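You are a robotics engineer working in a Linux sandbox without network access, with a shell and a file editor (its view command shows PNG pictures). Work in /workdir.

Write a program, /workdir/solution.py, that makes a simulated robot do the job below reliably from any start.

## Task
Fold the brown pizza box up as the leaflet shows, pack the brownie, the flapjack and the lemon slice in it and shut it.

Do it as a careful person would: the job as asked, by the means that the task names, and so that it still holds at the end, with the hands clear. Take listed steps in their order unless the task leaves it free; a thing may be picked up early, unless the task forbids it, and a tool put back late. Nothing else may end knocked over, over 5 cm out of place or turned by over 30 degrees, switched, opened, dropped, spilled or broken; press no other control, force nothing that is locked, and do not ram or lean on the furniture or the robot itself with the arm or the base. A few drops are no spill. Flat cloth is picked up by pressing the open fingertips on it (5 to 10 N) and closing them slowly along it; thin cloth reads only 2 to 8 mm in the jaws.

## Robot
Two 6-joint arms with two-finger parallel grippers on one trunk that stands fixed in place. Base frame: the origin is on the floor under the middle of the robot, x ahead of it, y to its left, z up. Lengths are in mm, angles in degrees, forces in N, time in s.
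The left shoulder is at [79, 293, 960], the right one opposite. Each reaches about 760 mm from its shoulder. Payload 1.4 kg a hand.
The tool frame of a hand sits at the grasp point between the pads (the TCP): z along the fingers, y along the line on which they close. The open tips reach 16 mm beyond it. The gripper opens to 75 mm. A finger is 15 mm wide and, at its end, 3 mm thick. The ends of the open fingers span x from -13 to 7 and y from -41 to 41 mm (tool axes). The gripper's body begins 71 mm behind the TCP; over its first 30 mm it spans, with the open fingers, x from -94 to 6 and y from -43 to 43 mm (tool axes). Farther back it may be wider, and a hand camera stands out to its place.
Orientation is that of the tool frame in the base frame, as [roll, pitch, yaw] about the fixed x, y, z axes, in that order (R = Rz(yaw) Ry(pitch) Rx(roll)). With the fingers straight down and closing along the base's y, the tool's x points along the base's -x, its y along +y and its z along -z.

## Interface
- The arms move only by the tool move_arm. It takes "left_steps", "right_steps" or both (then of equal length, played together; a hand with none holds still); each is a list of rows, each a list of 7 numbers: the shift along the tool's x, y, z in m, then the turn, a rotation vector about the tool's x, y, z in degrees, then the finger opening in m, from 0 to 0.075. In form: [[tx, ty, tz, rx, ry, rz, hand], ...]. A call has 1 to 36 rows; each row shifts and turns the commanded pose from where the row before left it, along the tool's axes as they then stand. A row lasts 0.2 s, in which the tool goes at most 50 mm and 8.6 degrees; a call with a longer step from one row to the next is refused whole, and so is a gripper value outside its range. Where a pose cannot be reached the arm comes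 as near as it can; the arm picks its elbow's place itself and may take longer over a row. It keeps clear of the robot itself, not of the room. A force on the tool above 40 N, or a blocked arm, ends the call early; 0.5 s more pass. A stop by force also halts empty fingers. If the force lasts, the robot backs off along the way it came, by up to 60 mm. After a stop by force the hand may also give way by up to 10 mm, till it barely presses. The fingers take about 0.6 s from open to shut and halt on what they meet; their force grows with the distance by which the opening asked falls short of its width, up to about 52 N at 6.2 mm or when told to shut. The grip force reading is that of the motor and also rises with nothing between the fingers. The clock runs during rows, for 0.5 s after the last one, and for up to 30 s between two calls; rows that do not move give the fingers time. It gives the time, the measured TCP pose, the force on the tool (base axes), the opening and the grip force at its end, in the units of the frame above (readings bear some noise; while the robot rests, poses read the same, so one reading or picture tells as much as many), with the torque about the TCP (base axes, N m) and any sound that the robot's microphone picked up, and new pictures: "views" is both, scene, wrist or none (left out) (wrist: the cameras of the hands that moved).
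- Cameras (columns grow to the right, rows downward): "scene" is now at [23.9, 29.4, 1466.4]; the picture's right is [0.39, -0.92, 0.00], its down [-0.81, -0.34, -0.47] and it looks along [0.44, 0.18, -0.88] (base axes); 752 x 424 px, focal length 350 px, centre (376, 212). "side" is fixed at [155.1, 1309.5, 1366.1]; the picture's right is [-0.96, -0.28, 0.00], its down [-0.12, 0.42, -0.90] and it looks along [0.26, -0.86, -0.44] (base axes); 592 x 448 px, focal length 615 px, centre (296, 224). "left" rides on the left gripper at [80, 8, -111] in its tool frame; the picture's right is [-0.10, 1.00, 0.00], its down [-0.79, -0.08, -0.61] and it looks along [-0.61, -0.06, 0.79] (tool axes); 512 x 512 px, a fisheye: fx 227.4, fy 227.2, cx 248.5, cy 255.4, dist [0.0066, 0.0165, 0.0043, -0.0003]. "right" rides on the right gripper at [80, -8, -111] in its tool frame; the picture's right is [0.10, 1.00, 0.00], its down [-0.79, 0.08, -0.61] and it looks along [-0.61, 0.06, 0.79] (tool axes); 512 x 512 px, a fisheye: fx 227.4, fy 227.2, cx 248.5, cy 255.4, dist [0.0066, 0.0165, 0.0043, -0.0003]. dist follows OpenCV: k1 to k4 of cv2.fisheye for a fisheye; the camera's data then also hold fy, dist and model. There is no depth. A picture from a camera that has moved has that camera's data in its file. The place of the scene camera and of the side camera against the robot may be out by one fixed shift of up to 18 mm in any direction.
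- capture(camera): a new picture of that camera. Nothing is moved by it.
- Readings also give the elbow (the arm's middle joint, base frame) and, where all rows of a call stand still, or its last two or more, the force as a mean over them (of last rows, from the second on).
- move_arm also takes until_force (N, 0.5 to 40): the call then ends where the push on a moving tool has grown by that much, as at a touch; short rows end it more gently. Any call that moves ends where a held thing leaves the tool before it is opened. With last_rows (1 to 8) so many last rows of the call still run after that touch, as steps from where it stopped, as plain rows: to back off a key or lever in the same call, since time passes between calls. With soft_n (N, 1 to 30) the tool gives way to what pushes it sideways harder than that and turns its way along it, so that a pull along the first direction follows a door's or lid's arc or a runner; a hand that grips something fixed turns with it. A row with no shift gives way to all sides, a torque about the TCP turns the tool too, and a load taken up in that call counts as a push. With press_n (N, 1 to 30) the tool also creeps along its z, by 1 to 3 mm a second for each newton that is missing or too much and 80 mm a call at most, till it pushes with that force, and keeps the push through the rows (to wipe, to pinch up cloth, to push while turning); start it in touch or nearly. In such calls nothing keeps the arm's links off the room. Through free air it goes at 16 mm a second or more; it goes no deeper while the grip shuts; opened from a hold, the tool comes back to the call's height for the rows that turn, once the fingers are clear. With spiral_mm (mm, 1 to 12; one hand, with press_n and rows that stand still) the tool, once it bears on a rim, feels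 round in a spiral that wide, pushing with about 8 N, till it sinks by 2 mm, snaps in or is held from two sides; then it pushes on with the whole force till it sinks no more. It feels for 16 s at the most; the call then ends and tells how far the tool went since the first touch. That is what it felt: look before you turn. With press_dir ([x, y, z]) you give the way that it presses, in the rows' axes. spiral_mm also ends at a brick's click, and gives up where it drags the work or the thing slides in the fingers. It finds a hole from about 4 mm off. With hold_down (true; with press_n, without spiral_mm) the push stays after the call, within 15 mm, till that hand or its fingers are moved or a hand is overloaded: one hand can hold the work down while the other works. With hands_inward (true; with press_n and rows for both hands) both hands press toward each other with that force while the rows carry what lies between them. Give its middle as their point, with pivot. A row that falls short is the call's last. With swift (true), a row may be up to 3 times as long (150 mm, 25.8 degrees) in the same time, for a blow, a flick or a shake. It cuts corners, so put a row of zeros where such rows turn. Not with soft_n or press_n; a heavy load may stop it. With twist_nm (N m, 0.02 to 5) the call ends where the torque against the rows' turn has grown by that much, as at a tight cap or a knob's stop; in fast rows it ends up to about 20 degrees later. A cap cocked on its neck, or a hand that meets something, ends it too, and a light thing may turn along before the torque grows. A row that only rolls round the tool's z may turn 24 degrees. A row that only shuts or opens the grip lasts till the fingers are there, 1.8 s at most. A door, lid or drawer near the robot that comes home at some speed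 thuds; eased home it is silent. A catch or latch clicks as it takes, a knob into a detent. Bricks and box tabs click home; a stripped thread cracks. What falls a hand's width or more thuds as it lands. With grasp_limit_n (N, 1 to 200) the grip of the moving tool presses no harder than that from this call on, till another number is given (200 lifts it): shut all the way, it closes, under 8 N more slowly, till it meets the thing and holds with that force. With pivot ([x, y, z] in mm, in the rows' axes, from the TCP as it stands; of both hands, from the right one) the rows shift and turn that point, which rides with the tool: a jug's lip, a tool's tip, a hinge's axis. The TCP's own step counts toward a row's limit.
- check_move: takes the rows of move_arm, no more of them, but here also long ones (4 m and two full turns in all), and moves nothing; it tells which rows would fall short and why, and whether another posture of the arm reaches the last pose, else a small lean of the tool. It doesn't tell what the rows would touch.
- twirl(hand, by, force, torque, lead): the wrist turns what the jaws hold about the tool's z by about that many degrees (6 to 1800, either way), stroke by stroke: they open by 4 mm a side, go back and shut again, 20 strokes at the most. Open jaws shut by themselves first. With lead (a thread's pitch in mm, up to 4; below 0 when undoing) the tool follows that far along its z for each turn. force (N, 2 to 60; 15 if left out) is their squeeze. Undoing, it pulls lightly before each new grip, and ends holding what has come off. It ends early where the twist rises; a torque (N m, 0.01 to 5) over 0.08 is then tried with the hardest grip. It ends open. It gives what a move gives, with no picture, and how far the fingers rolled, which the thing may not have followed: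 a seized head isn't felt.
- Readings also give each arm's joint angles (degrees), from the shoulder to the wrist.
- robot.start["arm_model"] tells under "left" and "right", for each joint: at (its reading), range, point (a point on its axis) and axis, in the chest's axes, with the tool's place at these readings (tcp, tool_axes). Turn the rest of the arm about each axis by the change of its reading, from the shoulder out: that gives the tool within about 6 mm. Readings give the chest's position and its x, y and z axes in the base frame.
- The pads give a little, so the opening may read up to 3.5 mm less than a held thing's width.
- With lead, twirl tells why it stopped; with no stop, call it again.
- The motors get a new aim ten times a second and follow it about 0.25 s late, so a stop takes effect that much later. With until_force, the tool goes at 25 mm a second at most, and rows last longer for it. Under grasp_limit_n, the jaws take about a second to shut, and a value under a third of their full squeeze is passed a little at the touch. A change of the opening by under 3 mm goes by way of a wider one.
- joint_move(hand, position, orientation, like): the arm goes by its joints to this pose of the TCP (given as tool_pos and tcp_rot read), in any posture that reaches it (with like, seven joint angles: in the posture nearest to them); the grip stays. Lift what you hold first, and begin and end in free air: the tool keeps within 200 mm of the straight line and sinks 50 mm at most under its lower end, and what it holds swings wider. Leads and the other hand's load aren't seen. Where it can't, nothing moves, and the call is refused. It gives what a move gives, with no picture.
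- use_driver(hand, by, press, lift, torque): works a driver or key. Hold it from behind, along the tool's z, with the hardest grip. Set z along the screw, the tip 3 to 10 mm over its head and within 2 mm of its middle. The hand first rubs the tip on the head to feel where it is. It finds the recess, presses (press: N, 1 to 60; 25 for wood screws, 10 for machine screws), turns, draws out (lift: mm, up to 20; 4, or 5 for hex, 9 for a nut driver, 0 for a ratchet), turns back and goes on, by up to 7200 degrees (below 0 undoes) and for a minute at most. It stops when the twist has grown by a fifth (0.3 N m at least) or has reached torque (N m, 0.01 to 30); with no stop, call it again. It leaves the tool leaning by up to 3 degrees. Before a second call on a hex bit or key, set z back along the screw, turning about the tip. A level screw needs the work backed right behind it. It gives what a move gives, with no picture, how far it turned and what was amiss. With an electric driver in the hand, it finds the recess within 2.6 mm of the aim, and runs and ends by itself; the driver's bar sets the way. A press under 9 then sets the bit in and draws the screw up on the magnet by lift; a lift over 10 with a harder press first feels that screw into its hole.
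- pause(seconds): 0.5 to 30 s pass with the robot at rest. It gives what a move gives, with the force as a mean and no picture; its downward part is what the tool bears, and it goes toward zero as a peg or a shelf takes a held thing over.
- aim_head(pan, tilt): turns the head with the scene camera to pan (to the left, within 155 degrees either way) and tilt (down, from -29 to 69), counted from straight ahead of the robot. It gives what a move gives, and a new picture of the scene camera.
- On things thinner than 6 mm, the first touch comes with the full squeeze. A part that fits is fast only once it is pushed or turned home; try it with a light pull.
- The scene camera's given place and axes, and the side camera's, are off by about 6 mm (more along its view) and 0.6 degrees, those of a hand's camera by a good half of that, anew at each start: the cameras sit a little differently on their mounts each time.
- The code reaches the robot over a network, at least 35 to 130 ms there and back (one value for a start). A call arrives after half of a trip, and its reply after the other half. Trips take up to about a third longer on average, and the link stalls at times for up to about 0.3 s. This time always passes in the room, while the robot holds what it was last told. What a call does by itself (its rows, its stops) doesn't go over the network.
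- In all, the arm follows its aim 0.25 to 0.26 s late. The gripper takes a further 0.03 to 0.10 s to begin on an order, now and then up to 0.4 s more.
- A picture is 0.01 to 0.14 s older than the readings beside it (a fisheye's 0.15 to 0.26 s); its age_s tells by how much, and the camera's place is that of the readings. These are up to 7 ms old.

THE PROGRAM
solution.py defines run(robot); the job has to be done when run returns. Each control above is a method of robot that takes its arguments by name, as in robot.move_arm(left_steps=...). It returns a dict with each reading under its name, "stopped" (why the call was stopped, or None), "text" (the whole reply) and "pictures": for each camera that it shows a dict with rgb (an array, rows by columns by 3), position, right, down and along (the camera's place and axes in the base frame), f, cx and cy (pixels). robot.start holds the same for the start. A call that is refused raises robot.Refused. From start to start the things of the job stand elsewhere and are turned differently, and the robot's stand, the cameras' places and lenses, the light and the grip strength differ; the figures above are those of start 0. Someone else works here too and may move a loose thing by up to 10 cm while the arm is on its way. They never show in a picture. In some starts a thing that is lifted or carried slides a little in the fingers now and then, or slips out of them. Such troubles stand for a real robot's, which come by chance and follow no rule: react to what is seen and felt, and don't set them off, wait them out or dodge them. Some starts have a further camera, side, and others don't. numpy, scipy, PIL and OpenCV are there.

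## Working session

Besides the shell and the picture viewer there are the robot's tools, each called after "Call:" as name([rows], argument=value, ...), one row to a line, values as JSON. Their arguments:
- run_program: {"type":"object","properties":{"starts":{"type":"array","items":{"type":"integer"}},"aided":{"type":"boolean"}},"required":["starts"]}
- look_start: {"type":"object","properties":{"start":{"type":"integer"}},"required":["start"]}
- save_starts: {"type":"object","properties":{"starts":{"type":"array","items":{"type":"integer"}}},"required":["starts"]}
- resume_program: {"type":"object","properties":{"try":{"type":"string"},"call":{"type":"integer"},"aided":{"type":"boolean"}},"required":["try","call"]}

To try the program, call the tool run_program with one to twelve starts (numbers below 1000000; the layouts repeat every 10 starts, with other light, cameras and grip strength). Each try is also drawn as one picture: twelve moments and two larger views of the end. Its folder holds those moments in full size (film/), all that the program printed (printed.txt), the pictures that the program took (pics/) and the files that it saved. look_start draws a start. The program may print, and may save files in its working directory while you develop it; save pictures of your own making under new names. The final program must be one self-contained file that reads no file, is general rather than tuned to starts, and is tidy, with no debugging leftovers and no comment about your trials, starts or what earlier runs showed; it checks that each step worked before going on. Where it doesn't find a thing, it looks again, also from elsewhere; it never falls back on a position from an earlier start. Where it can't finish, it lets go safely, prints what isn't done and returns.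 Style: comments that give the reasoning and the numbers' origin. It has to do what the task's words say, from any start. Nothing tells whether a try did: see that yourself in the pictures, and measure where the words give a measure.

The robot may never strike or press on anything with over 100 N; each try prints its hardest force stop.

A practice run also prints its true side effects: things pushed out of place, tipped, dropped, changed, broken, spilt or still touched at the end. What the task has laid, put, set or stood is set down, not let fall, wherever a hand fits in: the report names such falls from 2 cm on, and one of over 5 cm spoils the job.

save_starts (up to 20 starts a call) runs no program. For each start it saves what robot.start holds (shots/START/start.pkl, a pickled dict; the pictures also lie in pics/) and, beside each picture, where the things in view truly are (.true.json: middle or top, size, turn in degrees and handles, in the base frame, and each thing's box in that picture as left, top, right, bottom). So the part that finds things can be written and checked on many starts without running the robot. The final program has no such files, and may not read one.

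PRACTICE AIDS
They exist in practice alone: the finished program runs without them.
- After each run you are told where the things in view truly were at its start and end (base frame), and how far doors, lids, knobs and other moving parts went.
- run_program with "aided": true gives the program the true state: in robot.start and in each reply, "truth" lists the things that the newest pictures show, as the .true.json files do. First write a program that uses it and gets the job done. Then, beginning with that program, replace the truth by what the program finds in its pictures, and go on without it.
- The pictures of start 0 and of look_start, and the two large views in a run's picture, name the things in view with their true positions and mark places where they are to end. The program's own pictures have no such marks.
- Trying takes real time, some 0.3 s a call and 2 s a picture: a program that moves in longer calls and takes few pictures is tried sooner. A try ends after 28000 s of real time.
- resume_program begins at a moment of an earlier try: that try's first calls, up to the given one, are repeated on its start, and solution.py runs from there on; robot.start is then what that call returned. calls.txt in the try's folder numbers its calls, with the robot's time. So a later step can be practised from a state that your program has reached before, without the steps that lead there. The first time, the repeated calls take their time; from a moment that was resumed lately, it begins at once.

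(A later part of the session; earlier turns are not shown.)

```bash
cd /workdir; ls; ls dev; wc -l dev/*.py; cat mk; cat dev/a_core.py
```

```text
__pycache__
dev
lg
mk
pics
runs
shots
solution.py
start0
tmp
a_core.py
b_box.py
base0.py
c_see.py
d_job0.py
dry
e.py
f_fold.py
geo.py
kin.py
kin0.py
o1.py
o2.py
o3.py
o4.py
o5.py
o6.py
o7.py
o8.py
o9.py
plan.py
t1.py
t2.py
t3.py
t4.py
t5.py
util.py
vw
z_dev.py
  274 dev/a_core.py
  101 dev/b_box.py
   19 dev/base0.py
  140 dev/c_see.py
   76 dev/d_job0.py
   14 dev/e.py
  115 dev/f_fold.py
   27 dev/geo.py
   54 dev/kin.py
   15 dev/kin0.py
   22 dev/o1.py
   66 dev/o2.py
   32 dev/o3.py
   14 dev/o4.py
   19 dev/o5.py
   16 dev/o6.py
   17 dev/o7.py
   37 dev/o8.py
   23 dev/o9.py
   67 dev/plan.py
   14 dev/t1.py
   25 dev/t2.py
   28 dev/t3.py
   12 dev/t4.py
    6 dev/t5.py
   34 dev/util.py
   68 dev/z_dev.py
 1335 total
#!/usr/bin/env python3
# mk [-r RUN MARK] files... : joins dev files into solution.py
import sys,pickle,base64,py_compile,glob
a=sys.argv[1:]; res=None
if a[0]=='-r':
    f=glob.glob(f'/workdir/runs/{a[1]}*/mark_{a[2]}.pkl')[0]; b=open(f,'rb').read(); res=base64.b64encode(b).decode(); print('resume',f.split('/')[3],'call',pickle.loads(b)[0]); a=a[3:]
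s=''.join(open('/workdir/dev/'+f).read() for f in ['a_core.py','b_box.py','c_see.py','d_job0.py']+a[:-1]+['z_dev.py']+a[-1:])
s+='\nRESUME = %r\n'%res
open('/workdir/solution.py','w').write(s); py_compile.compile('/workdir/solution.py',doraise=True)
import cv2
import numpy as np
from scipy.ndimage import gaussian_filter, map_coordinates
from scipy.optimize import least_squares
from scipy.spatial.transform import Rotation

HANDS = ('left', 'right')
SIDE = {'left': 1.0, 'right': -1.0}
UP = np.array([0.0, 0.0, 1.0])
TABLE = 740.0


class Failed(Exception):
    """A step did not work and cannot be put right."""


# ---------------------------------------------------------------- geometry

def vec(*a):
    return np.array(a, float)


def unit(v):
    v = np.asarray(v, float)
    return v / np.linalg.norm(v)


def turn(v):
    """Rotation matrix of a rotation vector in degrees."""
    return cv2.Rodrigues(np.radians(np.asarray(v, float)))[0]


def turn_of(R):
    return np.degrees(Rotation.from_matrix(R).as_rotvec())


def cosd(a):
    return np.cos(np.radians(a))


def sind(a):
    return np.sin(np.radians(a))


def frame(z, x):
    """Tool axes with the fingers along z and the camera as near to x as can be."""
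    z = unit(z)
    x = unit(np.asarray(x, float) - z * np.dot(x, z))
    return np.c_[x, np.cross(z, x), z]


# The arm's links, from arm_model with all joints turned back to zero.
RANGE = np.array([[-148, 173], [-88, 118], [2, 175], [-88, 88], [2, 178], [-118, 118]], float)
UPPER, FORE, KINK = 264.0, np.hypot(60, 245), np.degrees(np.arctan2(60, 245))


def links(hand, q):
    """Points on the six joint axes, the axes, and the TCP's pose, for a faultless arm."""
    s = SIDE[hand]
    steps = [(60, 300 * s, 960), (20, 0, 0), (0, 0, 264), (-60, 0, 245), (0, 0, 74), (0, 0, 0)]
    axes = [(0, 0, -s), (0, 1, 0), (0, 1, 0), (0, 1, 0), (-s, 0, 0), (0, 1, 0)]
    p, R, P, A = np.zeros(3), np.eye(3), [], []
    for step, axis, angle in zip(steps, axes, q):
        p = p + R @ step
        P.append(p)
        A.append(R @ axis)
        R = R @ turn(np.multiply(axis, angle))
    return (np.array(P), np.array(A), p + R @ (44, -166.3 * s, 0),
            R @ np.array([[1, 0, 0], [0, 0, -s], [0, s, 0]]))


def joints_for(hand, p, R):
    """Elbow-up joint angles for a TCP pose, and the room left to the nearest limit in degrees.
    The last 12 mm of the reach are not used: with a straight elbow, friction reads as 40 N."""
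    s, x, z = SIDE[hand], R[:, 0], R[:, 2]
    w = p - 166.3 * z - 44 * x - (60, 300 * s, 960)
    swing = np.arctan2(w[1], w[0])
    out = vec(np.cos(swing), np.sin(swing), 0)
    pitch = np.arctan2(z @ out, z[2]) % (2 * np.pi)
    r, h = w @ out - 20 - 74 * np.sin(pitch), w[2] - 74 * np.cos(pitch)
    bend = np.arccos(np.clip((r * r + h * h - UPPER ** 2 - FORE ** 2) / (2 * UPPER * FORE), -1, 1))
    lean = np.arctan2(r, h) - np.arctan2(FORE * np.sin(bend), UPPER + FORE * np.cos(bend))
    x0 = np.cos(pitch) * out - np.sin(pitch) * UP
    q = np.degrees([-s * swing, lean, bend, pitch - lean - bend,
                    np.arccos(np.clip(s * (z[0] * out[1] - z[1] * out[0]), -1, 1)),
                    -s * np.arctan2(np.cross(x0, x) @ z, x0 @ x)]) + vec(0, 0, KINK, -KINK, 0, 0)
    return q, min((q - RANGE[:, 0]).min(), (RANGE[:, 1] - q).min(), (UPPER + FORE - np.hypot(r, h) - 12) / 1.5)


# ---------------------------------------------------------------- the arms

TIP = vec(0, 0, 16)                                   # middle of the fingers' ends, from the TCP
PLAY = vec(0.17, 0.0, 0.0, 0.13, 0.22, 0.26)          # half the gears' backlash, degrees
STIFF = np.radians(vec(80, 80, 80, 10, 10, 10))       # joint stiffness, N m a degree
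BASE_MIDDLE = vec(400, 0, 800)


class Arm:
    """One arm: how it differs from a faultless one, its friction, and what it was last told.

    All poses outside this class are true poses of the fingers' ends ("the tip")."""

    def __init__(self, hand, reading):
        self.hand = hand
        self.fault = np.zeros(18)      # joint zeros (6), shift and turn of the base (6) and of the camera (6)
        self.fingers = np.zeros(3)     # where the camera sees the tip, against where it should be
        self.drag = np.array([[0.4, 1.2, 1.1, 0.8, 0.7, 0.6]] * 2)   # lag by friction, going down and going up
        self.way = np.zeros(6)         # the way that each joint last went
        self.gap = 75.0
        self.read(reading)
        self.told = self.q.copy()
        self.aim = self.pose()
        self.aim_q = self.q.copy()
        self.push = np.zeros(6)

    def read(self, reading):
        """The pose reads finer than the joint angles, so the joints are taken from it."""
        R = Rotation.from_euler('xyz', reading[self.hand + '_tcp_rot'], degrees=True).as_matrix()
        self.q = joints_for(self.hand, vec(*reading[self.hand + '_tool_pos']), R)[0]
        self.force = vec(*reading.get(self.hand + '_mean force', reading[self.hand + '_contact_force']))
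        self.opening = reading[self.hand + '_finger_gap']

    def mount(self, q, way, fault):
        """True pose of the tool frame that the camera's data refer to."""
        _, _, p, R = links(self.hand, q + fault[:6] - PLAY * way)
        B = turn(fault[9:12])
        p, R = B @ (p - BASE_MIDDLE) + BASE_MIDDLE + fault[6:9], B @ R
        return p + R @ fault[12:15], R @ turn(fault[15:18])

    def pose(self, q=None):
        p, R = self.mount(self.q if q is None else q, self.way, self.fault)
        return p + R @ (TIP + self.fingers), R

    def solve(self, p, R):
        """Joint readings (backlash aside) that bring the tip to a pose, and the room left."""
        f = self.fault
        Rf = R @ turn(f[15:18]).T
        pf = p - R @ (TIP + self.fingers) - Rf @ f[12:15]
        B = turn(f[9:12])
        q, room = joints_for(self.hand, B.T @ (pf - f[6:9] - BASE_MIDDLE) + BASE_MIDDLE, B.T @ Rf)
        q = q - f[:6]
        return q, min(room, (q - RANGE[:, 0]).min(), (RANGE[:, 1] - q).min())

    def order(self, p, R, push):
        """The joint order that brings the tip to a pose: past it by each joint's friction,
        and by the give of the soft joints under the force that the tip is to exert."""
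        q, room = self.solve(p, R)
        if room < 0:
            raise Failed('the %s hand cannot reach %s' % (self.hand, np.round(p)))
        step = q - self.aim_q
        self.way = np.clip(self.way + step / 0.12, -1, 1)
        self.aim, self.aim_q, self.push = (p, R), q, push
        P, A, tcp, axes = links(self.hand, q)
        give = (np.cross(A, (tcp + axes @ TIP - P) / 1000) @ push[:3] + A @ push[3:]) / STIFF
        return q + self.way * (PLAY + np.where(self.way > 0, self.drag[1], self.drag[0])) + give

    def rows_to(self, q, gap):
        """Rows from the last order to a new one; one row, unless that would be too long."""
        _, _, p0, R0 = links(self.hand, self.told)
        _, _, p1, R1 = links(self.hand, q)
        spin = turn_of(R0.T @ R1)
        self.told, self.gap = q, gap
        return R0.T @ (p1 - p0), spin, gap


def cut_rows(shift, spin, gap, n):
    return [[*(turn(spin * i / n).T @ shift / n / 1000), *(spin / n), gap / 1000] for i in range(n)]


class Way:
    """A pose on a hand's way. speed is in mm a row; push is the force that the hand is to exert
    (at the tip, or at the point `at`), and twist a torque on top of it.
    The tip goes there in a straight line or, if `free`, by turning each joint evenly."""

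    def __init__(self, p, R, gap=None, speed=35.0, push=(0, 0, 0), at=None, twist=(0, 0, 0), free=False):
        self.p, self.R, self.gap, self.speed, self.free = vec(*p), R, gap, speed, free
        self.push = np.r_[push, vec(*twist) + (0 if at is None else np.cross(at - self.p, push) / 1000)]


class Body:
    """Moves the hands along ways given in true coordinates."""

    def __init__(self, robot):
        self.robot = robot
        self.last = robot.start
        self.arms = {h: Arm(h, robot.start) for h in HANDS}
        self.heard = ''

    def call(self, name, **args):
        reply = getattr(self.robot, name)(**args)
        if 'left_tool_pos' in reply:
            self.last = reply
            for arm in self.arms.values():
                arm.read(reply)
        self.heard += ' '.join(line for line in reply['text'].split('\n') if 'sound' in line or 'hear' in line)
        return reply

    def orders(self, hand, ways):
        arm, out = self.arms[hand], []
        gap = arm.gap
        for w in ways:
            (p0, R0), push0, gap0 = arm.aim, arm.push, gap
            gap = gap if w.gap is None else w.gap
            spin = turn_of(R0.T @ w.R)
            n = int(np.ceil(max(np.linalg.norm(w.p - p0) / w.speed, np.linalg.norm(spin) / min(7.0, 2.5 + w.speed / 4),
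                                np.linalg.norm((w.push - push0) * (1, 1, 1, 5, 5, 5)) / 3.0, abs(gap - gap0) / 25.0, 1)))
            q0, q1 = arm.aim_q, arm.solve(w.p, w.R)[0]
            for t in np.arange(1, n + 1) / n:
                p, R = p0 + (w.p - p0) * t, R0 @ turn(spin * t)
                if w.free and t < 1:
                    p, R = arm.pose(q0 + (q1 - q0) * t + PLAY * arm.way)
                out.append((arm.order(p, R, push0 + (w.push - push0) * t), gap0 + (gap - gap0) * t))
        return out

    def play(self, orders, rest=1, **options):
        """Sends joint orders as rows, both hands in step."""
        rows = {h: [] for h in orders}
        for i in range(max(len(o) for o in orders.values()) + rest):
            legs = {h: self.arms[h].rows_to(*o[min(i, len(o) - 1)]) for h, o in orders.items()}
            n = max(int(max(np.linalg.norm(s) / 49.0, np.linalg.norm(r) / 8.4)) + 1 for s, r, _ in legs.values())
            for h in orders:
                rows[h] += cut_rows(*legs[h], n)
        total = len(next(iter(rows.values())))
        size = int(np.ceil(total / np.ceil(total / 36)))
        for i in range(0, total, size):
            reply = self.call('move_arm', **{h + '_steps': r[i:i + size] for h, r in rows.items()}, **options)
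            if reply['stopped'] or 'out of reach' in reply['text']:
                for h in orders:
                    arm = self.arms[h]
                    arm.told, arm.aim, arm.aim_q, arm.push = arm.q.copy(), arm.pose(), arm.q.copy(), np.zeros(6)
                raise Failed('a move was cut short: %s' % (reply['stopped'] or [
                    line for line in reply['text'].split('\n') if 'out of reach' in line]))

    def move(self, rest=1, left=None, right=None, **options):
        ways = {h: w if isinstance(w, list) else [w] for h, w in zip(HANDS, (left, right)) if w}
        self.play({h: self.orders(h, w) for h, w in ways.items()}, rest, **options)

    def miss(self, hand):
        arm = self.arms[hand]
        return arm.pose()[0] - arm.aim[0]

    def settle(self, *hands, within=1.0):
        """In free air: nudges each joint that has stuck short of its aim, or slid past it."""
        for _ in range(3):
            orders = {}
            for h in hands:
                arm = self.arms[h]
                if np.linalg.norm(self.miss(h)) < within:
                    continue
                left = arm.aim_q + PLAY * arm.way - arm.q
                q = arm.told.copy()
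                for j in np.nonzero(abs(left) > 0.06)[0]:
                    s = np.sign(left[j])
                    if (arm.told[j] - arm.q[j]) * s > 0.6 * arm.drag[int(s > 0), j]:
                        q[j] += left[j]
                    else:
                        q[j] = arm.aim_q[j] + s * (PLAY[j] + 0.9 * arm.drag[int(s > 0), j])
                    arm.way[j] = s
                orders[h] = [(q, arm.gap)]
            if not orders:
                return
            before = {h: self.arms[h].q.copy() for h in orders}
            self.play(orders, rest=0)
            for h in orders:
                self.learn_drag(h, before[h], 0.08)

    def learn_drag(self, hand, before, least):
        """A joint that has just crept toward its order lags it by exactly its friction."""
        arm = self.arms[hand]
        for j in range(6):
            s = np.sign(arm.q[j] - before[j])
            lag = (arm.told[j] - arm.q[j]) * s
            if abs(arm.q[j] - before[j]) > least and s == arm.way[j] and 0 < lag < 2.5:
                arm.drag[int(s > 0), j] += 0.35 * (lag - arm.drag[int(s > 0), j])
```

```bash
cd /workdir/dev; cat b_box.py c_see.py
```

```text
# ---------------------------------------------------------------- the box

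CARD = 2.9
BASE_W, BASE_L, WALL = 91.6, 96.6, 53.0


def whole(half):
    return half + [(-x, y) for x, y in half[::-1]]


def make_panels():
    """The flat blank in its own frame: x across, y from the front wall to the lid, z up from
    the card's middle. Each panel: its parent, a point on its crease, the crease's axis (a
    positive turn folds it up), and its outline, anticlockwise."""
    P = {'base': (None, (0, 0), (0, 0), whole([(91.6, -96.6), (91.6, 96.6)])),
         'front': ('base', (0, -96.6), (-1, 0), whole([(91.6, -149.6), (91.6, -96.6)])),
         'top': ('front', (0, -149.6), (-1, 0), whole([(88.5, -156.5), (88.5, -149.6)])),
         'inner': ('top', (0, -156.5), (-1, 0), whole([(34, -207.6), (34, -210.7), (68, -210.7), (68, -207.6),
                                                      (86.7, -207.6), (88.5, -156.5)])),
         'back': ('base', (0, 96.6), (1, 0), whole([(90.3, 96.6), (90.3, 149.5)])),
         'lid': ('back', (0, 149.5), (1, 0), whole([(87, 149.5), (87, 333)])),
         'flap': ('lid', (0, 333), (1, 0), whole([(82.4, 333), (70.8, 378.8)]))}
    for name, s in (('+', 1), ('-', -1)):
        def own(points):
            return [(s * x, y) for x, y in points][::s]
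        P['side' + name] = ('base', (91.6 * s, 0), (0, -s), own([(91.6, -93.1), (144.8, -93.1), (144.8, 93.1), (91.6, 93.1)]))
        P['front ear' + name] = ('side' + name, (0, -93.1), (-1, 0),
                                 own([(93.5, -153.2), (133.2, -153.2), (142.9, -133.7), (142.9, -93.1), (93.5, -93.1)]))
        P['back ear' + name] = ('side' + name, (0, 93.1), (1, 0),
                                own([(93.5, 93.1), (142.9, 93.1), (142.9, 133.7), (133.2, 153.4), (93.5, 153.4)]))
        P['wing' + name] = ('lid', (87 * s, 0), (0, -s), own([(87, 156), (99, 160.5), (111, 169), (122.5, 185),
                                                              (132.5, 205), (132.5, 310), (87, 326.8)]))
    return {n: (parent, vec(*at, 0), vec(*axis, 0), np.c_[np.array(line, float), np.zeros(len(line))])
            for n, (parent, at, axis, line) in P.items()}


PANELS = make_panels()
CREASES = [n for n in PANELS if n != 'base']


def panel_poses(angles):
    """Each panel's turn and shift from the flat blank, in the box's frame."""
    out = {'base': (np.eye(3), np.zeros(3))}
    for name in CREASES:
        parent, at, axis, _ = PANELS[name]
        R, t = out[parent]
        Q = turn(axis * angles[name])
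        out[name] = (R @ Q, R @ (at - Q @ at) + t)
    return out


class Box:
    """Where the box lies on the table and how far each crease is folded."""

    def __init__(self, x, y, yaw):
        self.place = vec(x, y, yaw)
        self.angles = dict.fromkeys(CREASES, 0.0)

    @property
    def R(self):
        return turn(UP * self.place[2])

    def at(self, *p):
        """A point of the box's frame in the room."""
        return vec(*self.place[:2], TABLE + CARD / 2) + self.R @ vec(*p)

    def local(self, p):
        return (p - self.at(0, 0, 0)) @ self.R


def edge_samples(step=6.0):
    """Points along the panels' free edges: panel, place and outward direction in the flat blank."""
    names, points, normals = [], [], []
    for name, (parent, _, _, line) in PANELS.items():
        joined = [n for n in PANELS if PANELS[n][0] == name] + ([name] if parent else [])
        for a, b in zip(line, np.roll(line, -1, 0)):
            length = np.linalg.norm(b - a)
            if length < 12 or any(np.linalg.norm(np.cross(np.array([a, b]) - PANELS[n][1], PANELS[n][2])) < 0.1
                                  for n in joined):
                continue
            for t in np.linspace(3.5, length - 3.5, max(2, int(length / step))):
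                names.append(name)
                points.append(a + (b - a) * t / length)
                normals.append(np.cross(b - a, UP) / length)
    return np.array(names), np.array(points), np.array(normals)


EDGE_PANEL, EDGE_AT, EDGE_OUT = edge_samples()


def crease(box, name, along=0.0):
    """A crease in the room: the point `along` mm from its middle (counted in the blank's x or y),
    its axis, and the parent panel's outward direction and normal."""
    parent, at, axis, line = PANELS[name]
    R, t = panel_poses(box.angles)[parent]
    run = abs(axis)
    on = line[np.linalg.norm(np.cross(line - at, axis), axis=1) < 0.1] @ run
    p = at + run * ((on.min() + on.max()) / 2 + along)
    return box.at(*(R @ p + t)), box.R @ R @ axis, box.R @ R @ np.cross(UP, axis), box.R @ R @ UP


# ---------------------------------------------------------------- seeing

class View:
    """A picture with its camera's place p and axes R (columns: right, down, along)."""

    def __init__(self, picture):
        self.lens = {k: v for k, v in picture.items() if k in ('f', 'fy', 'cx', 'cy', 'dist')}
        self.lens['cx'] -= 0.5       # the arrays count from a pixel's middle, the lens from its corner
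        self.lens['cy'] -= 0.9
        self.p = vec(*picture['position'])
        self.R = Rotation.from_matrix(np.c_[picture['right'], picture['down'], picture['along']]).as_matrix()
        self.rgb = gaussian_filter(np.asarray(picture['rgb'], np.float32), (0.6, 0.6, 0))
        # The log of red over blue: a colour cast shifts it by the same amount everywhere.
        self.warmth = np.log((self.rgb[..., 0] + 4) / (self.rgb[..., 2] + 4))

    def pixels(self, P, change=None):
        p, R = (self.p, self.R) if change is None else (self.p + change[:3], turn(change[3:]) @ self.R)
        x, y, z = np.moveaxis((P - p) @ R, -1, 0)
        L = self.lens
        if 'dist' in L:
            r = np.hypot(x, y) + 1e-9
            t = np.arctan2(r, z)
            s = t * np.polyval([*L['dist'][::-1], 1], t * t) / r
        else:
            s = 1 / np.maximum(z, 1e-3)
        return np.stack([L['cx'] + L['f'] * x * s, L['cy'] + L.get('fy', L['f']) * y * s], -1)

    def ray(self, u, v):
        L = self.lens
        x, y = (u - L['cx']) / L['f'], (v - L['cy']) / L.get('fy', L['f'])
        if 'dist' not in L:
            return self.R @ unit((x, y, 1))
        t = r = np.hypot(x, y) + 1e-9
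        for _ in range(12):
            t = r / np.polyval([*L['dist'][::-1], 1], t * t)
        return self.R @ vec(np.sin(t) * x / r, np.sin(t) * y / r, np.cos(t))

    def shows(self, uv):
        h, w = self.warmth.shape
        ok = (uv[..., 0] > 4) & (uv[..., 0] < w - 5) & (uv[..., 1] > 4) & (uv[..., 1] < h - 5)
        if 'dist' in self.lens:
            ok &= np.hypot(uv[..., 0] - self.lens['cx'], uv[..., 1] - self.lens['cy']) < 248
        return ok

    def shift(self, change):
        self.p, self.R = self.p + change[:3], turn(change[3:]) @ self.R


def sample(image, uv):
    return map_coordinates(image, [uv[..., 1], uv[..., 0]], order=1, mode='nearest')


def across(view, P, along, out, change=None):
    """Pixels of edge points, and the unit direction across each edge, outward, in the picture."""
    uv = view.pixels(P, change)
    t = view.pixels(P + along, change) - uv
    m = np.c_[t[:, 1], -t[:, 0]] / (np.linalg.norm(t, axis=1)[:, None] + 1e-9)
    return uv, m * np.where(np.sum(m * (view.pixels(P + out, change) - uv), 1) < 0, -1, 1)[:, None]


def peak(score, offsets):
    """Where each row of scores is highest, between samples, and how high."""
    k, rows = score.argmax(1), np.arange(len(score))
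    inner = k.clip(1, score.shape[1] - 2)
    a, b, c = score[rows, inner - 1], score[rows, inner], score[rows, inner + 1]
    return offsets[inner] + 0.25 * (a - c) / np.minimum(a - 2 * b + c, -1e-6), np.where(k == inner, b, 0)


def outline_steps(view, uv, m, reach):
    """Looks across each edge for the step from brown card to the paler, greyer table."""
    s = np.arange(-reach - 3, reach + 3.01, 0.5)
    X = uv[:, None] + s[None, :, None] * m[:, None]
    warm, blue = sample(view.warmth, X), sample(view.rgb[..., 2], X)
    score = ((blue[:, 7:-5] - blue[:, 5:-7]) * (warm[:, :-12] - warm[:, 12:] > 0.2)
             * (blue[:, 12:] > 1.25 * blue[:, :-12]))
    d, height = peak(score, s[6:-6])
    return uv + d[:, None] * m, (height > 2) & view.shows(uv)


def fit_camera(view, box, first=22):
    """Moves a camera until the flat blank's outline falls on its picture. Returns the fit's
    information matrix, or None where the outline is not there."""
    out = EDGE_OUT @ box.R.T
    P = EDGE_AT @ box.R.T + box.at(0, 0, 0)
    P[:, 2] += np.where(np.sum((view.p - P) * out, 1) > 0, -CARD / 2, CARD / 2)   # a near edge shows its foot
    prior = vec(20, 20, 20, 6, 6, 6) / 0.3
    x = np.zeros(6)
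    for reach in [r for r in (30, 22, 14, 8, 5, 3) if r <= first]:
        uv, m = across(view, P, np.cross(UP, out), out, x)
        found, ok = outline_steps(view, uv, m, reach)
        fit = least_squares(lambda x: np.r_[np.sum((view.pixels(P[ok], x) - found[ok]) * m[ok], 1), x / prior],
                            x, loss='cauchy', f_scale=max(0.5, reach / 6))
        x = fit.x
    if np.sum(abs(fit.fun[:-6]) < 0.7) < max(60, 0.65 * ok.sum()):
        return None
    view.shift(x)
    return fit.jac.T @ fit.jac


def tip_offset(view, p, R, gap):
    """How far the fingers' ends lie from where the camera's data put them (tool axes).
    Each finger's end is the topmost point of a dark shape; it is the corner at x = 7."""
    rays = []
    half = gap / 2 + 1.5
    for s in (-1, 1):
        guess = view.pixels(p + R @ vec(7, s * half, 16))
        u, v = np.meshgrid(np.arange(-14, 14, 0.25), np.arange(-14, 14, 0.25))
        grey = sample(view.rgb[..., 0], np.stack([u + guess[0], v + guess[1]], -1))
        dark, light = np.percentile(grey, 3), np.median(grey[:40])
        shape = grey < (dark + light) / 2
        count, label = cv2.connectedComponents(shape.astype(np.uint8))
        if light < 1.7 * dark or not shape[-1].any():
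            return None
        shape = label == np.bincount(label[-1][shape[-1]]).argmax()
        top = np.nonzero(shape.any(1))[0][0]
        if top < 4 or top > 96:
            return None
        rays.append(view.ray(guess[0] + u[top:top + 4][shape[top:top + 4]].mean(), guess[1] + v[top, 0]))
    far = np.linalg.lstsq(np.c_[-rays[0], rays[1]], 2 * half * R[:, 1], rcond=None)[0]
    return R.T @ (view.p + (far[0] * rays[0] + far[1] * rays[1]) / 2 - p) - vec(7, 0, 16)


# How far an arm's faults may be expected to go: joint zeros, base, camera (degrees and mm).
FAULT_SIZE = vec(1.5, 1.5, 1.5, 2.5, 2, 2.5, 6, 6, 6, 1, 1, 1, 4, 4, 4, 1, 1, 2)


def calibrate(arms, box, sightings):
    """Fits both arms' faults and the blank's place to the hand cameras' views of the blank."""
    def misfit(x):
        seen, out = Box(*x[36:]), []
        for hand, q, way, (lens_p, lens_R), (p_in_box, R_in_box), weight in sightings:
            p, R = arms[hand].mount(q, way, x[:18] if hand == 'left' else x[18:36])
            out.append(weight @ np.r_[p + R @ lens_p - seen.at(*p_in_box), turn_of(R @ lens_R @ (seen.R @ R_in_box).T)])
        return np.r_[np.ravel(out), x[:36] / np.tile(FAULT_SIZE, 2), (x[36:] - box.place) / 30]

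    fit = least_squares(misfit, np.r_[arms['left'].fault, arms['right'].fault, box.place], loss='soft_l1', f_scale=2)
    arms['left'].fault, arms['right'].fault, box.place = fit.x[:18], fit.x[18:36], fit.x[36:]
    return fit.fun[:-39].reshape(-1, 6)
```

```bash
cd /workdir/dev; cat d_job0.py f_fold.py z_dev.py e.py
```

```text
# ---------------------------------------------------------------- the job

def heading(deg):
    return vec(cosd(deg), sind(deg), 0)


def hand_axes(hand, p, out=0.0, aside=0.0, roll=0.0):
    """Fingers down at p, leaning away from the shoulder by `out`, to the left by `aside`, and rolled."""
    e = unit((np.asarray(p) - (60, 300 * SIDE[hand], 0)) * (1, 1, 0))
    z = np.tan(np.radians(out)) * e + np.tan(np.radians(aside)) * np.cross(UP, e) - UP
    return frame(z, -e) @ turn(UP * roll)


class Eyes(Body):
    """Adds the cameras."""

    def hand_view(self, hand):
        """A picture from a hand's camera, placed by what is known of the arm's faults."""
        arm = self.arms[hand]
        view = View(self.call('capture', camera=hand)['pictures'][hand])
        _, _, p, R = links(hand, arm.q)
        view.mount = R.T @ (view.p - p), R.T @ view.R
        p, R = arm.mount(arm.q, arm.way, arm.fault)
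        view.p, view.R, view.tool = p + R @ view.mount[0], R @ view.mount[1], (p, R)
        return view

    def park_way(self, hand):
        p = vec(270, 430 * SIDE[hand], 960)
        return Way(p, hand_axes(hand, p, 5), speed=45, free=True)

    def survey(self):
        """Each hand looks at the flat blank from several postures; that gives the arms' faults."""
        sightings = []
        for hand in HANDS:
            arm, tips = self.arms[hand], []
            s = SIDE[hand]
            for dx, dy, z, out, aside, roll in ((-60, 60, 150, 5, 0, 0), (-20, -40, 100, 30, -20, 50),
                                               (20, 40, 90, 35, 20, 0), (-40, 100, 110, 10, 20, -50),
                                               (-80, 0, 90, -5, -15, -20), (-50, -60, 120, 25, 10, 60)):
                p = self.box.at(dx, s * dy + 30, z)
                for lean in np.arange(out, 60, 4):
                    R = hand_axes(hand, p, lean, s * aside, s * roll)
                    if arm.solve(p, R)[1] > 12:
                        break
                    p = p - 8 * unit((p - (60, 300 * s, 0)) * (1, 1, 0))
                self.move(**{hand: Way(p, R, 75, free=True)}, rest=2)
                view = self.hand_view(hand)
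                tip = tip_offset(view, *view.tool, arm.opening)
                if tip is not None:
                    tips.append(tip)
                info = fit_camera(view, self.box)
                LOG(hand, 'tip', tip, 'fit', info is not None)
                if info is None:
                    continue
                # A picture's own scatter (half a pixel), and what the arm's model cannot follow.
                spread = np.linalg.inv(info) * 0.25 + np.diag(vec(0.4, 0.4, 0.4, 0.1, 0.1, 0.1) ** 2)
                sightings.append((hand, arm.q.copy(), arm.way.copy(), view.mount,
                                  (self.box.local(view.p), self.box.R.T @ view.R),
                                  np.linalg.inv(np.linalg.cholesky(spread))))
                if len(sightings) % 6 == 1:
                    keep = self.box.place.copy()
                    calibrate(self.arms, self.box, sightings)
                    self.refresh()
            arm.fingers = np.median(tips, 0)
            self.refresh()
            self.move(**{hand: [Way(arm.aim[0] + 50 * UP, arm.aim[1]), self.park_way(hand)]})
        r = calibrate(self.arms, self.box, sightings)
        self.refresh()
        LOG('resid', r.std(0), 'box', self.box.place, [(a.fault, a.fingers) for a in self.arms.values()])

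    def refresh(self):
        """After a change in an arm's model: the same joints now mean another pose."""
        for arm in self.arms.values():
            arm.aim = arm.pose(arm.aim_q + PLAY * arm.way)


OTHER = {'left': 'right', 'right': 'left'}
FACE = CARD / 2


def fold_axes(box, name, lean, flip=1, pitch=0.0):
    """Jaws across a crease, fingers square to the parent panel, then leaning the way that it folds."""
    _, A, _, N = crease(box, name)
    return turn(A * lean) @ frame(-N, A * flip) @ turn((0, pitch, 0))


def panel_length(name):
    _, at, axis, line = PANELS[name]
    return ((line - at) @ np.cross(UP, axis)).max()


def lowest(R, gap=0.0):
    """How far the lowest corner of the fingers' ends lies below their middle."""
    return max(-(R @ vec(x, y, 0))[2] for x in (-6, 7) for y in (-gap / 2 - 3, gap / 2 + 3))


class Folder(Eyes):
    def upright_axes(self, hand, p, roll=0.0, out=0.0):
        """The least lean from the shoulder at which a hand gets to p with room to spare."""
        for lean in np.arange(out, 61, 3.0):
            R = hand_axes(hand, p, lean, 0, roll)
            if self.arms[hand].solve(p, R)[1] > 18:
                return R
        raise Failed('the %s hand cannot reach %s' % (hand, np.round(p)))

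    def slide(self, x, y, yaw, press=8.0):
        box, start = self.box, self.box.place.copy()
        spots = {'left': (0, 215, FACE), 'right': (-30, -175, FACE)}
        n = int(max(np.hypot(x - start[0], y - start[1]) / 12, abs(yaw - start[2]) / 3)) + 1
        places = [Box(*(start + (vec(x, y, yaw) - start) * t)) for t in np.linspace(0, 1, n + 1)]
        come, drag, leave = {}, {}, {}
        for hand, spot in spots.items():
            points = [b.at(*spot) for b in places]
            far = max(points, key=lambda p: np.hypot(p[0] - 60, p[1] - 300 * SIDE[hand]))
            lean = np.degrees(np.arccos(-self.upright_axes(hand, far + 40 * UP)[2, 2]))
            axes = [hand_axes(hand, p, lean) for p in points]
            points = [p + lowest(R) * UP for p, R in zip(points, axes)]
            come[hand] = [Way(points[0] + 40 * UP, axes[0], 0, free=True), Way(points[0] + 8 * UP, axes[0], speed=15),
                          Way(points[0], axes[0], speed=4), Way(points[0], axes[0], push=-press * UP)]
            drag[hand] = [Way(p, R, push=press * (0.3 * unit(p - o) - UP)) for p, o, R in zip(points[1:], points, axes[1:])]
            drag[hand].append(Way(points[-1], axes[-1], push=-press * UP))
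            leave[hand] = [Way(points[-1], axes[-1]), Way(points[-1] + 70 * UP, axes[-1])]
        self.move(**come)
        self.move(**drag, rest=2)
        for h in HANDS: where(self, h, 'slid')
        show(self, 'dragged', 'left')
        self.move(**leave)
        box.place = vec(x, y, yaw)

    def hold(self, hand, spot, out, aside=0.0, roll=0.0, press=12.0):
        """Pins the blank to the table with the shut fingers."""
        p = self.box.at(*spot, FACE)
        R = hand_axes(hand, p, out, aside, roll)
        p = p + lowest(R) * UP
        self.move(**{hand: [Way(p + 90 * UP, R, 0, free=True), Way(p + 8 * UP, R, speed=25), Way(p, R, speed=4),
                            Way(p, R, push=-press * UP)]})
        self.pin = hand, p, R, press

    def brace(self, force):
        """The pinning hand's order for taking a sideways force as well."""
        hand, p, R, press = self.pin
        return {hand: Way(p, R, push=force - press * UP)}

    def unpin(self):
        hand, p, R, _ = self.pin
        self.move(**{hand: [Way(p, R), Way(p + 90 * UP, R)]})

    def raise_side(self, hand, name, along, flip):
        box, arm = self.box, self.arms[hand]
        C, A, O, N = crease(box, name, along)
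        L = panel_length(name)

        def way(angle, tilt, under=0.0, off=0.0, z=0.0, inward=0.0, fold=0.0, down=0.0, **more):
            d = turn(A * angle) @ O
            n = np.cross(A, d)
            p = C + L * d - FACE * n - under * (UP if angle < 90 else d) + (off + 3) * O + z * UP
            return Way(p, fold_axes(box, name, tilt, flip), 0, push=fold * n - inward * d - down * UP, **more)

        def engage(tilt, shove):
            self.move(**{hand: way(0, tilt, off=8, z=8, speed=20)})
            self.settle(hand, within=2)
            self.move(**{hand: [way(0, tilt, off=8, speed=4), way(0, tilt, off=8, down=2),
                                way(0, tilt, down=2, inward=1, speed=4), way(0, tilt, down=2, inward=shove)]}, **self.brace(4 * O))
            where(self, hand, 'engaged')

        self.move(**{hand: way(0, 5, off=8, z=80, free=True)})
        for attempt in range(4):
            engage(5, 7)
            self.move(**{hand: [way(t, 5, z=4, inward=7, fold=min(0.3 * t, 3.3 + 0.02 * t)) for t in range(4, 37, 4)]})
            where(self, hand, 'first'); show(self, 'first', hand)
            if self.miss(hand) @ O < -20:
                self.move(**{hand: [Way(*arm.pose()), Way(arm.pose()[0] + 25 * UP, arm.aim[1]), way(0, 0, off=8, z=45)]})
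            else:
                self.move(**{hand: [way(16, 5, off=2), way(12, 2, off=9)]})
            engage(-5, 6)
            self.move(**{hand: [way(t, -5, 6, inward=np.interp(t, (20, 45), (6, 4)), fold=min(0.3 * (t - 7), 4.6)) for t in range(14, 51, 6)]})
            where(self, hand, 'second'); show(self, 'second', hand)
            if self.miss(hand) @ O > -20:
                break
            self.move(**{hand: [Way(*arm.pose()), Way(arm.pose()[0] + 25 * UP, arm.aim[1]), way(0, 0, off=8, z=45)]})
        else:
            raise Failed('the %s would not come up' % name)
        self.move(**{hand: [way(t, -5, 8, inward=3, fold=4.6) for t in range(58, 123, 8)]})
        where(self, hand, 'over')
        self.move(**{hand: [way(t, -5, 8, inward=2, fold=4.6 + (t - 122) / 15) for t in range(128, 153, 6)]}, **self.brace(1.5 * O))
        where(self, hand, 'down'); show(self, 'down', hand)
        self.call('pause', seconds=15)
        self.move(**{hand: [way(t, -5, 8, fold=(t - 80) / 20) for t in (135, 115, 95)] + [way(80, -5, 5, off=8), way(80, -2, off=8, z=40)]}, **self.brace(0 * O))
        show(self, 'set', hand)


import pickle, base64, copy, traceback, time
np.set_printoptions(precision=1, suppress=True, linewidth=220)
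_log = None
def LOG(*a):
    global _log
    if _log is None: _log = open('log.txt', 'w')
    print(*[round(float(x), 1) if isinstance(x, (float, np.floating)) else x for x in a], file=_log, flush=True)
TRUE_NAMES = {'left side': 'side-', 'right side': 'side+', 'left front ear': 'front ear-', 'right front ear': 'front ear+',
              'left back ear': 'back ear-', 'right back ear': 'back ear+', 'front wall': 'front', 'wall top': 'top',
              'inner wall': 'inner', 'back wall': 'back', 'lid': 'lid', 'lid flap': 'flap', 'left lid wing': 'wing-', 'right lid wing': 'wing+'}
class Counted:
    def __init__(s, robot, n):
        s._r, s.n, s.start, s.Refused, s.truth, s.fresh, s.truths = robot, n, robot.start, robot.Refused, {}, set(), {}
        s.take(robot.start)
    def take(s, r):
        if r.get('truth'):
            s.fresh = set()
            for t in r['truth']:
                n = t['name'].replace('brown pizza box', '').strip() or 'box'
                n = TRUE_NAMES.get(n, n); s.truth[n] = t; s.fresh.add(n)
    def __getattr__(s, k):
        f = getattr(s._r, k)
        def g(**a):
            r = f(**a); s.n += 1; s.take(r)
            ex = [l for l in r['text'].split('\n') if not l.startswith(('left_', 'right_', 'time_s', 'chest', 'head', 'left joints', 'right joints'))]
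            if ex and k == 'move_arm': LOG('   #', s.n, ex)
            return r
        return g
def show(j, tag='', cam=None):
    """logs the truth"""
    r = j.robot
    if cam: j.call('capture', camera=cam)
    b = r.truth.get('box')
    LOG('T', r.n, tag, b and (b['centre'], b['yaw'], b['tilt']), {n: round(t['now']) for n, t in r.truth.items() if 'now' in t and n in r.fresh and abs(t['now']) > .5})
def where(j, h, tag=''):
    a = j.arms[h]
    LOG(' ', j.robot.n, tag, h[0], 'at', j.box.local(a.pose()[0]), 'miss', j.miss(h) @ j.box.R, 'lag', a.told - a.q, 'F', a.force @ j.box.R, 'gap', a.opening)
def mark(j, name):
    d = {k: v for k, v in j.__dict__.items() if k not in ('robot', 'last')}
    def plain(v):
        if isinstance(v, (Arm, Box)): return ('OBJ', type(v).__name__, plain(v.__dict__))
        if isinstance(v, dict): return {k: plain(x) for k, x in v.items()}
        return v
    pickle.dump((j.robot.n, plain(d), j.robot.truth), open('mark_%s.pkl' % name.replace(' ', '_'), 'wb'))
    LOG('== MARK', name, 'call', j.robot.n, 't', j.last['time_s'])
def make(cls, robot):
    if RESUME is None: return cls(Counted(robot, 0))
    n, d, truth = pickle.loads(base64.b64decode(RESUME))
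    def obj(v):
        if isinstance(v, tuple) and len(v) == 3 and isinstance(v[0], str) and v[0] == 'OBJ':
            o = object.__new__(globals()[v[1]]); o.__dict__.update(obj(v[2])); return o
        if isinstance(v, dict): return {k: obj(x) for k, x in v.items()}
        return v
    j = object.__new__(cls); j.__dict__.update(obj(d)); j.robot = Counted(robot, n); j.last = robot.start
    for a in j.arms.values(): a.push = np.r_[a.push, 0, 0, 0][:6]
    j.robot.truth = {**truth, **j.robot.truth}
    return j
def true_box(j):
    """aided: box pose and angles from the truth"""
    r = j.robot; t = r.truth.get('box')
    if t and 'box' in r.fresh: j.box.place = vec(t['centre'][0], t['centre'][1], t['yaw']) + getattr(j, 'gauge', (-5.3, 6.6, .65))
    for n, t in r.truth.items():
        if n in j.box.angles and n in r.fresh: j.box.angles[n] = t['now']
def fingers(j, h, tag):
    a = j.arms[h]; p, R = a.pose(); b = j.box; o = R[:, 1] * a.opening / 2
    LOG('  ', j.robot.n, tag, 'grip', j.last[h + '_grasp_force'], 'gap', a.opening, 'tips', b.local(p - o), b.local(p + o), 'z', R[:, 2] @ b.R * 100, 'F', a.force @ b.R, 'lag', a.told - a.q)
def look(j):
    b = j.box; p = b.at(-60, 0, 200)
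    j.move(right=j.park_way('right'), left=Way(p, hand_axes('left', p, 5), 40, free=True))
    show(j, 'look', 'left'); true_box(j); LOG(b.place)
def run(robot):
    j = make(Folder, robot); b = j.box
    j.slide(405, 265, -10); look(j); mark(j, 'A')
    p = b.at(-160, 0, 100); j.move(left=Way(p, fold_axes(b, 'side-', 5, -1), 0, free=True))
    j.hold('right', (10, -10), 42, 5, 70)
    j.raise_side('left', 'side-', 0, -1); j.unpin(); true_box(j); mark(j, 'B')
    j.slide(362, 265, -10); look(j); mark(j, 'C')
    p = b.at(160, -20, 100); j.move(left=Way(p, fold_axes(b, 'side+', 5, 1), 0, free=True))
    j.hold('right', (0, -62), 42, 0, 0, 13)
    j.raise_side('left', 'side+', -55, 1); j.unpin(); look(j); mark(j, 'D')
```

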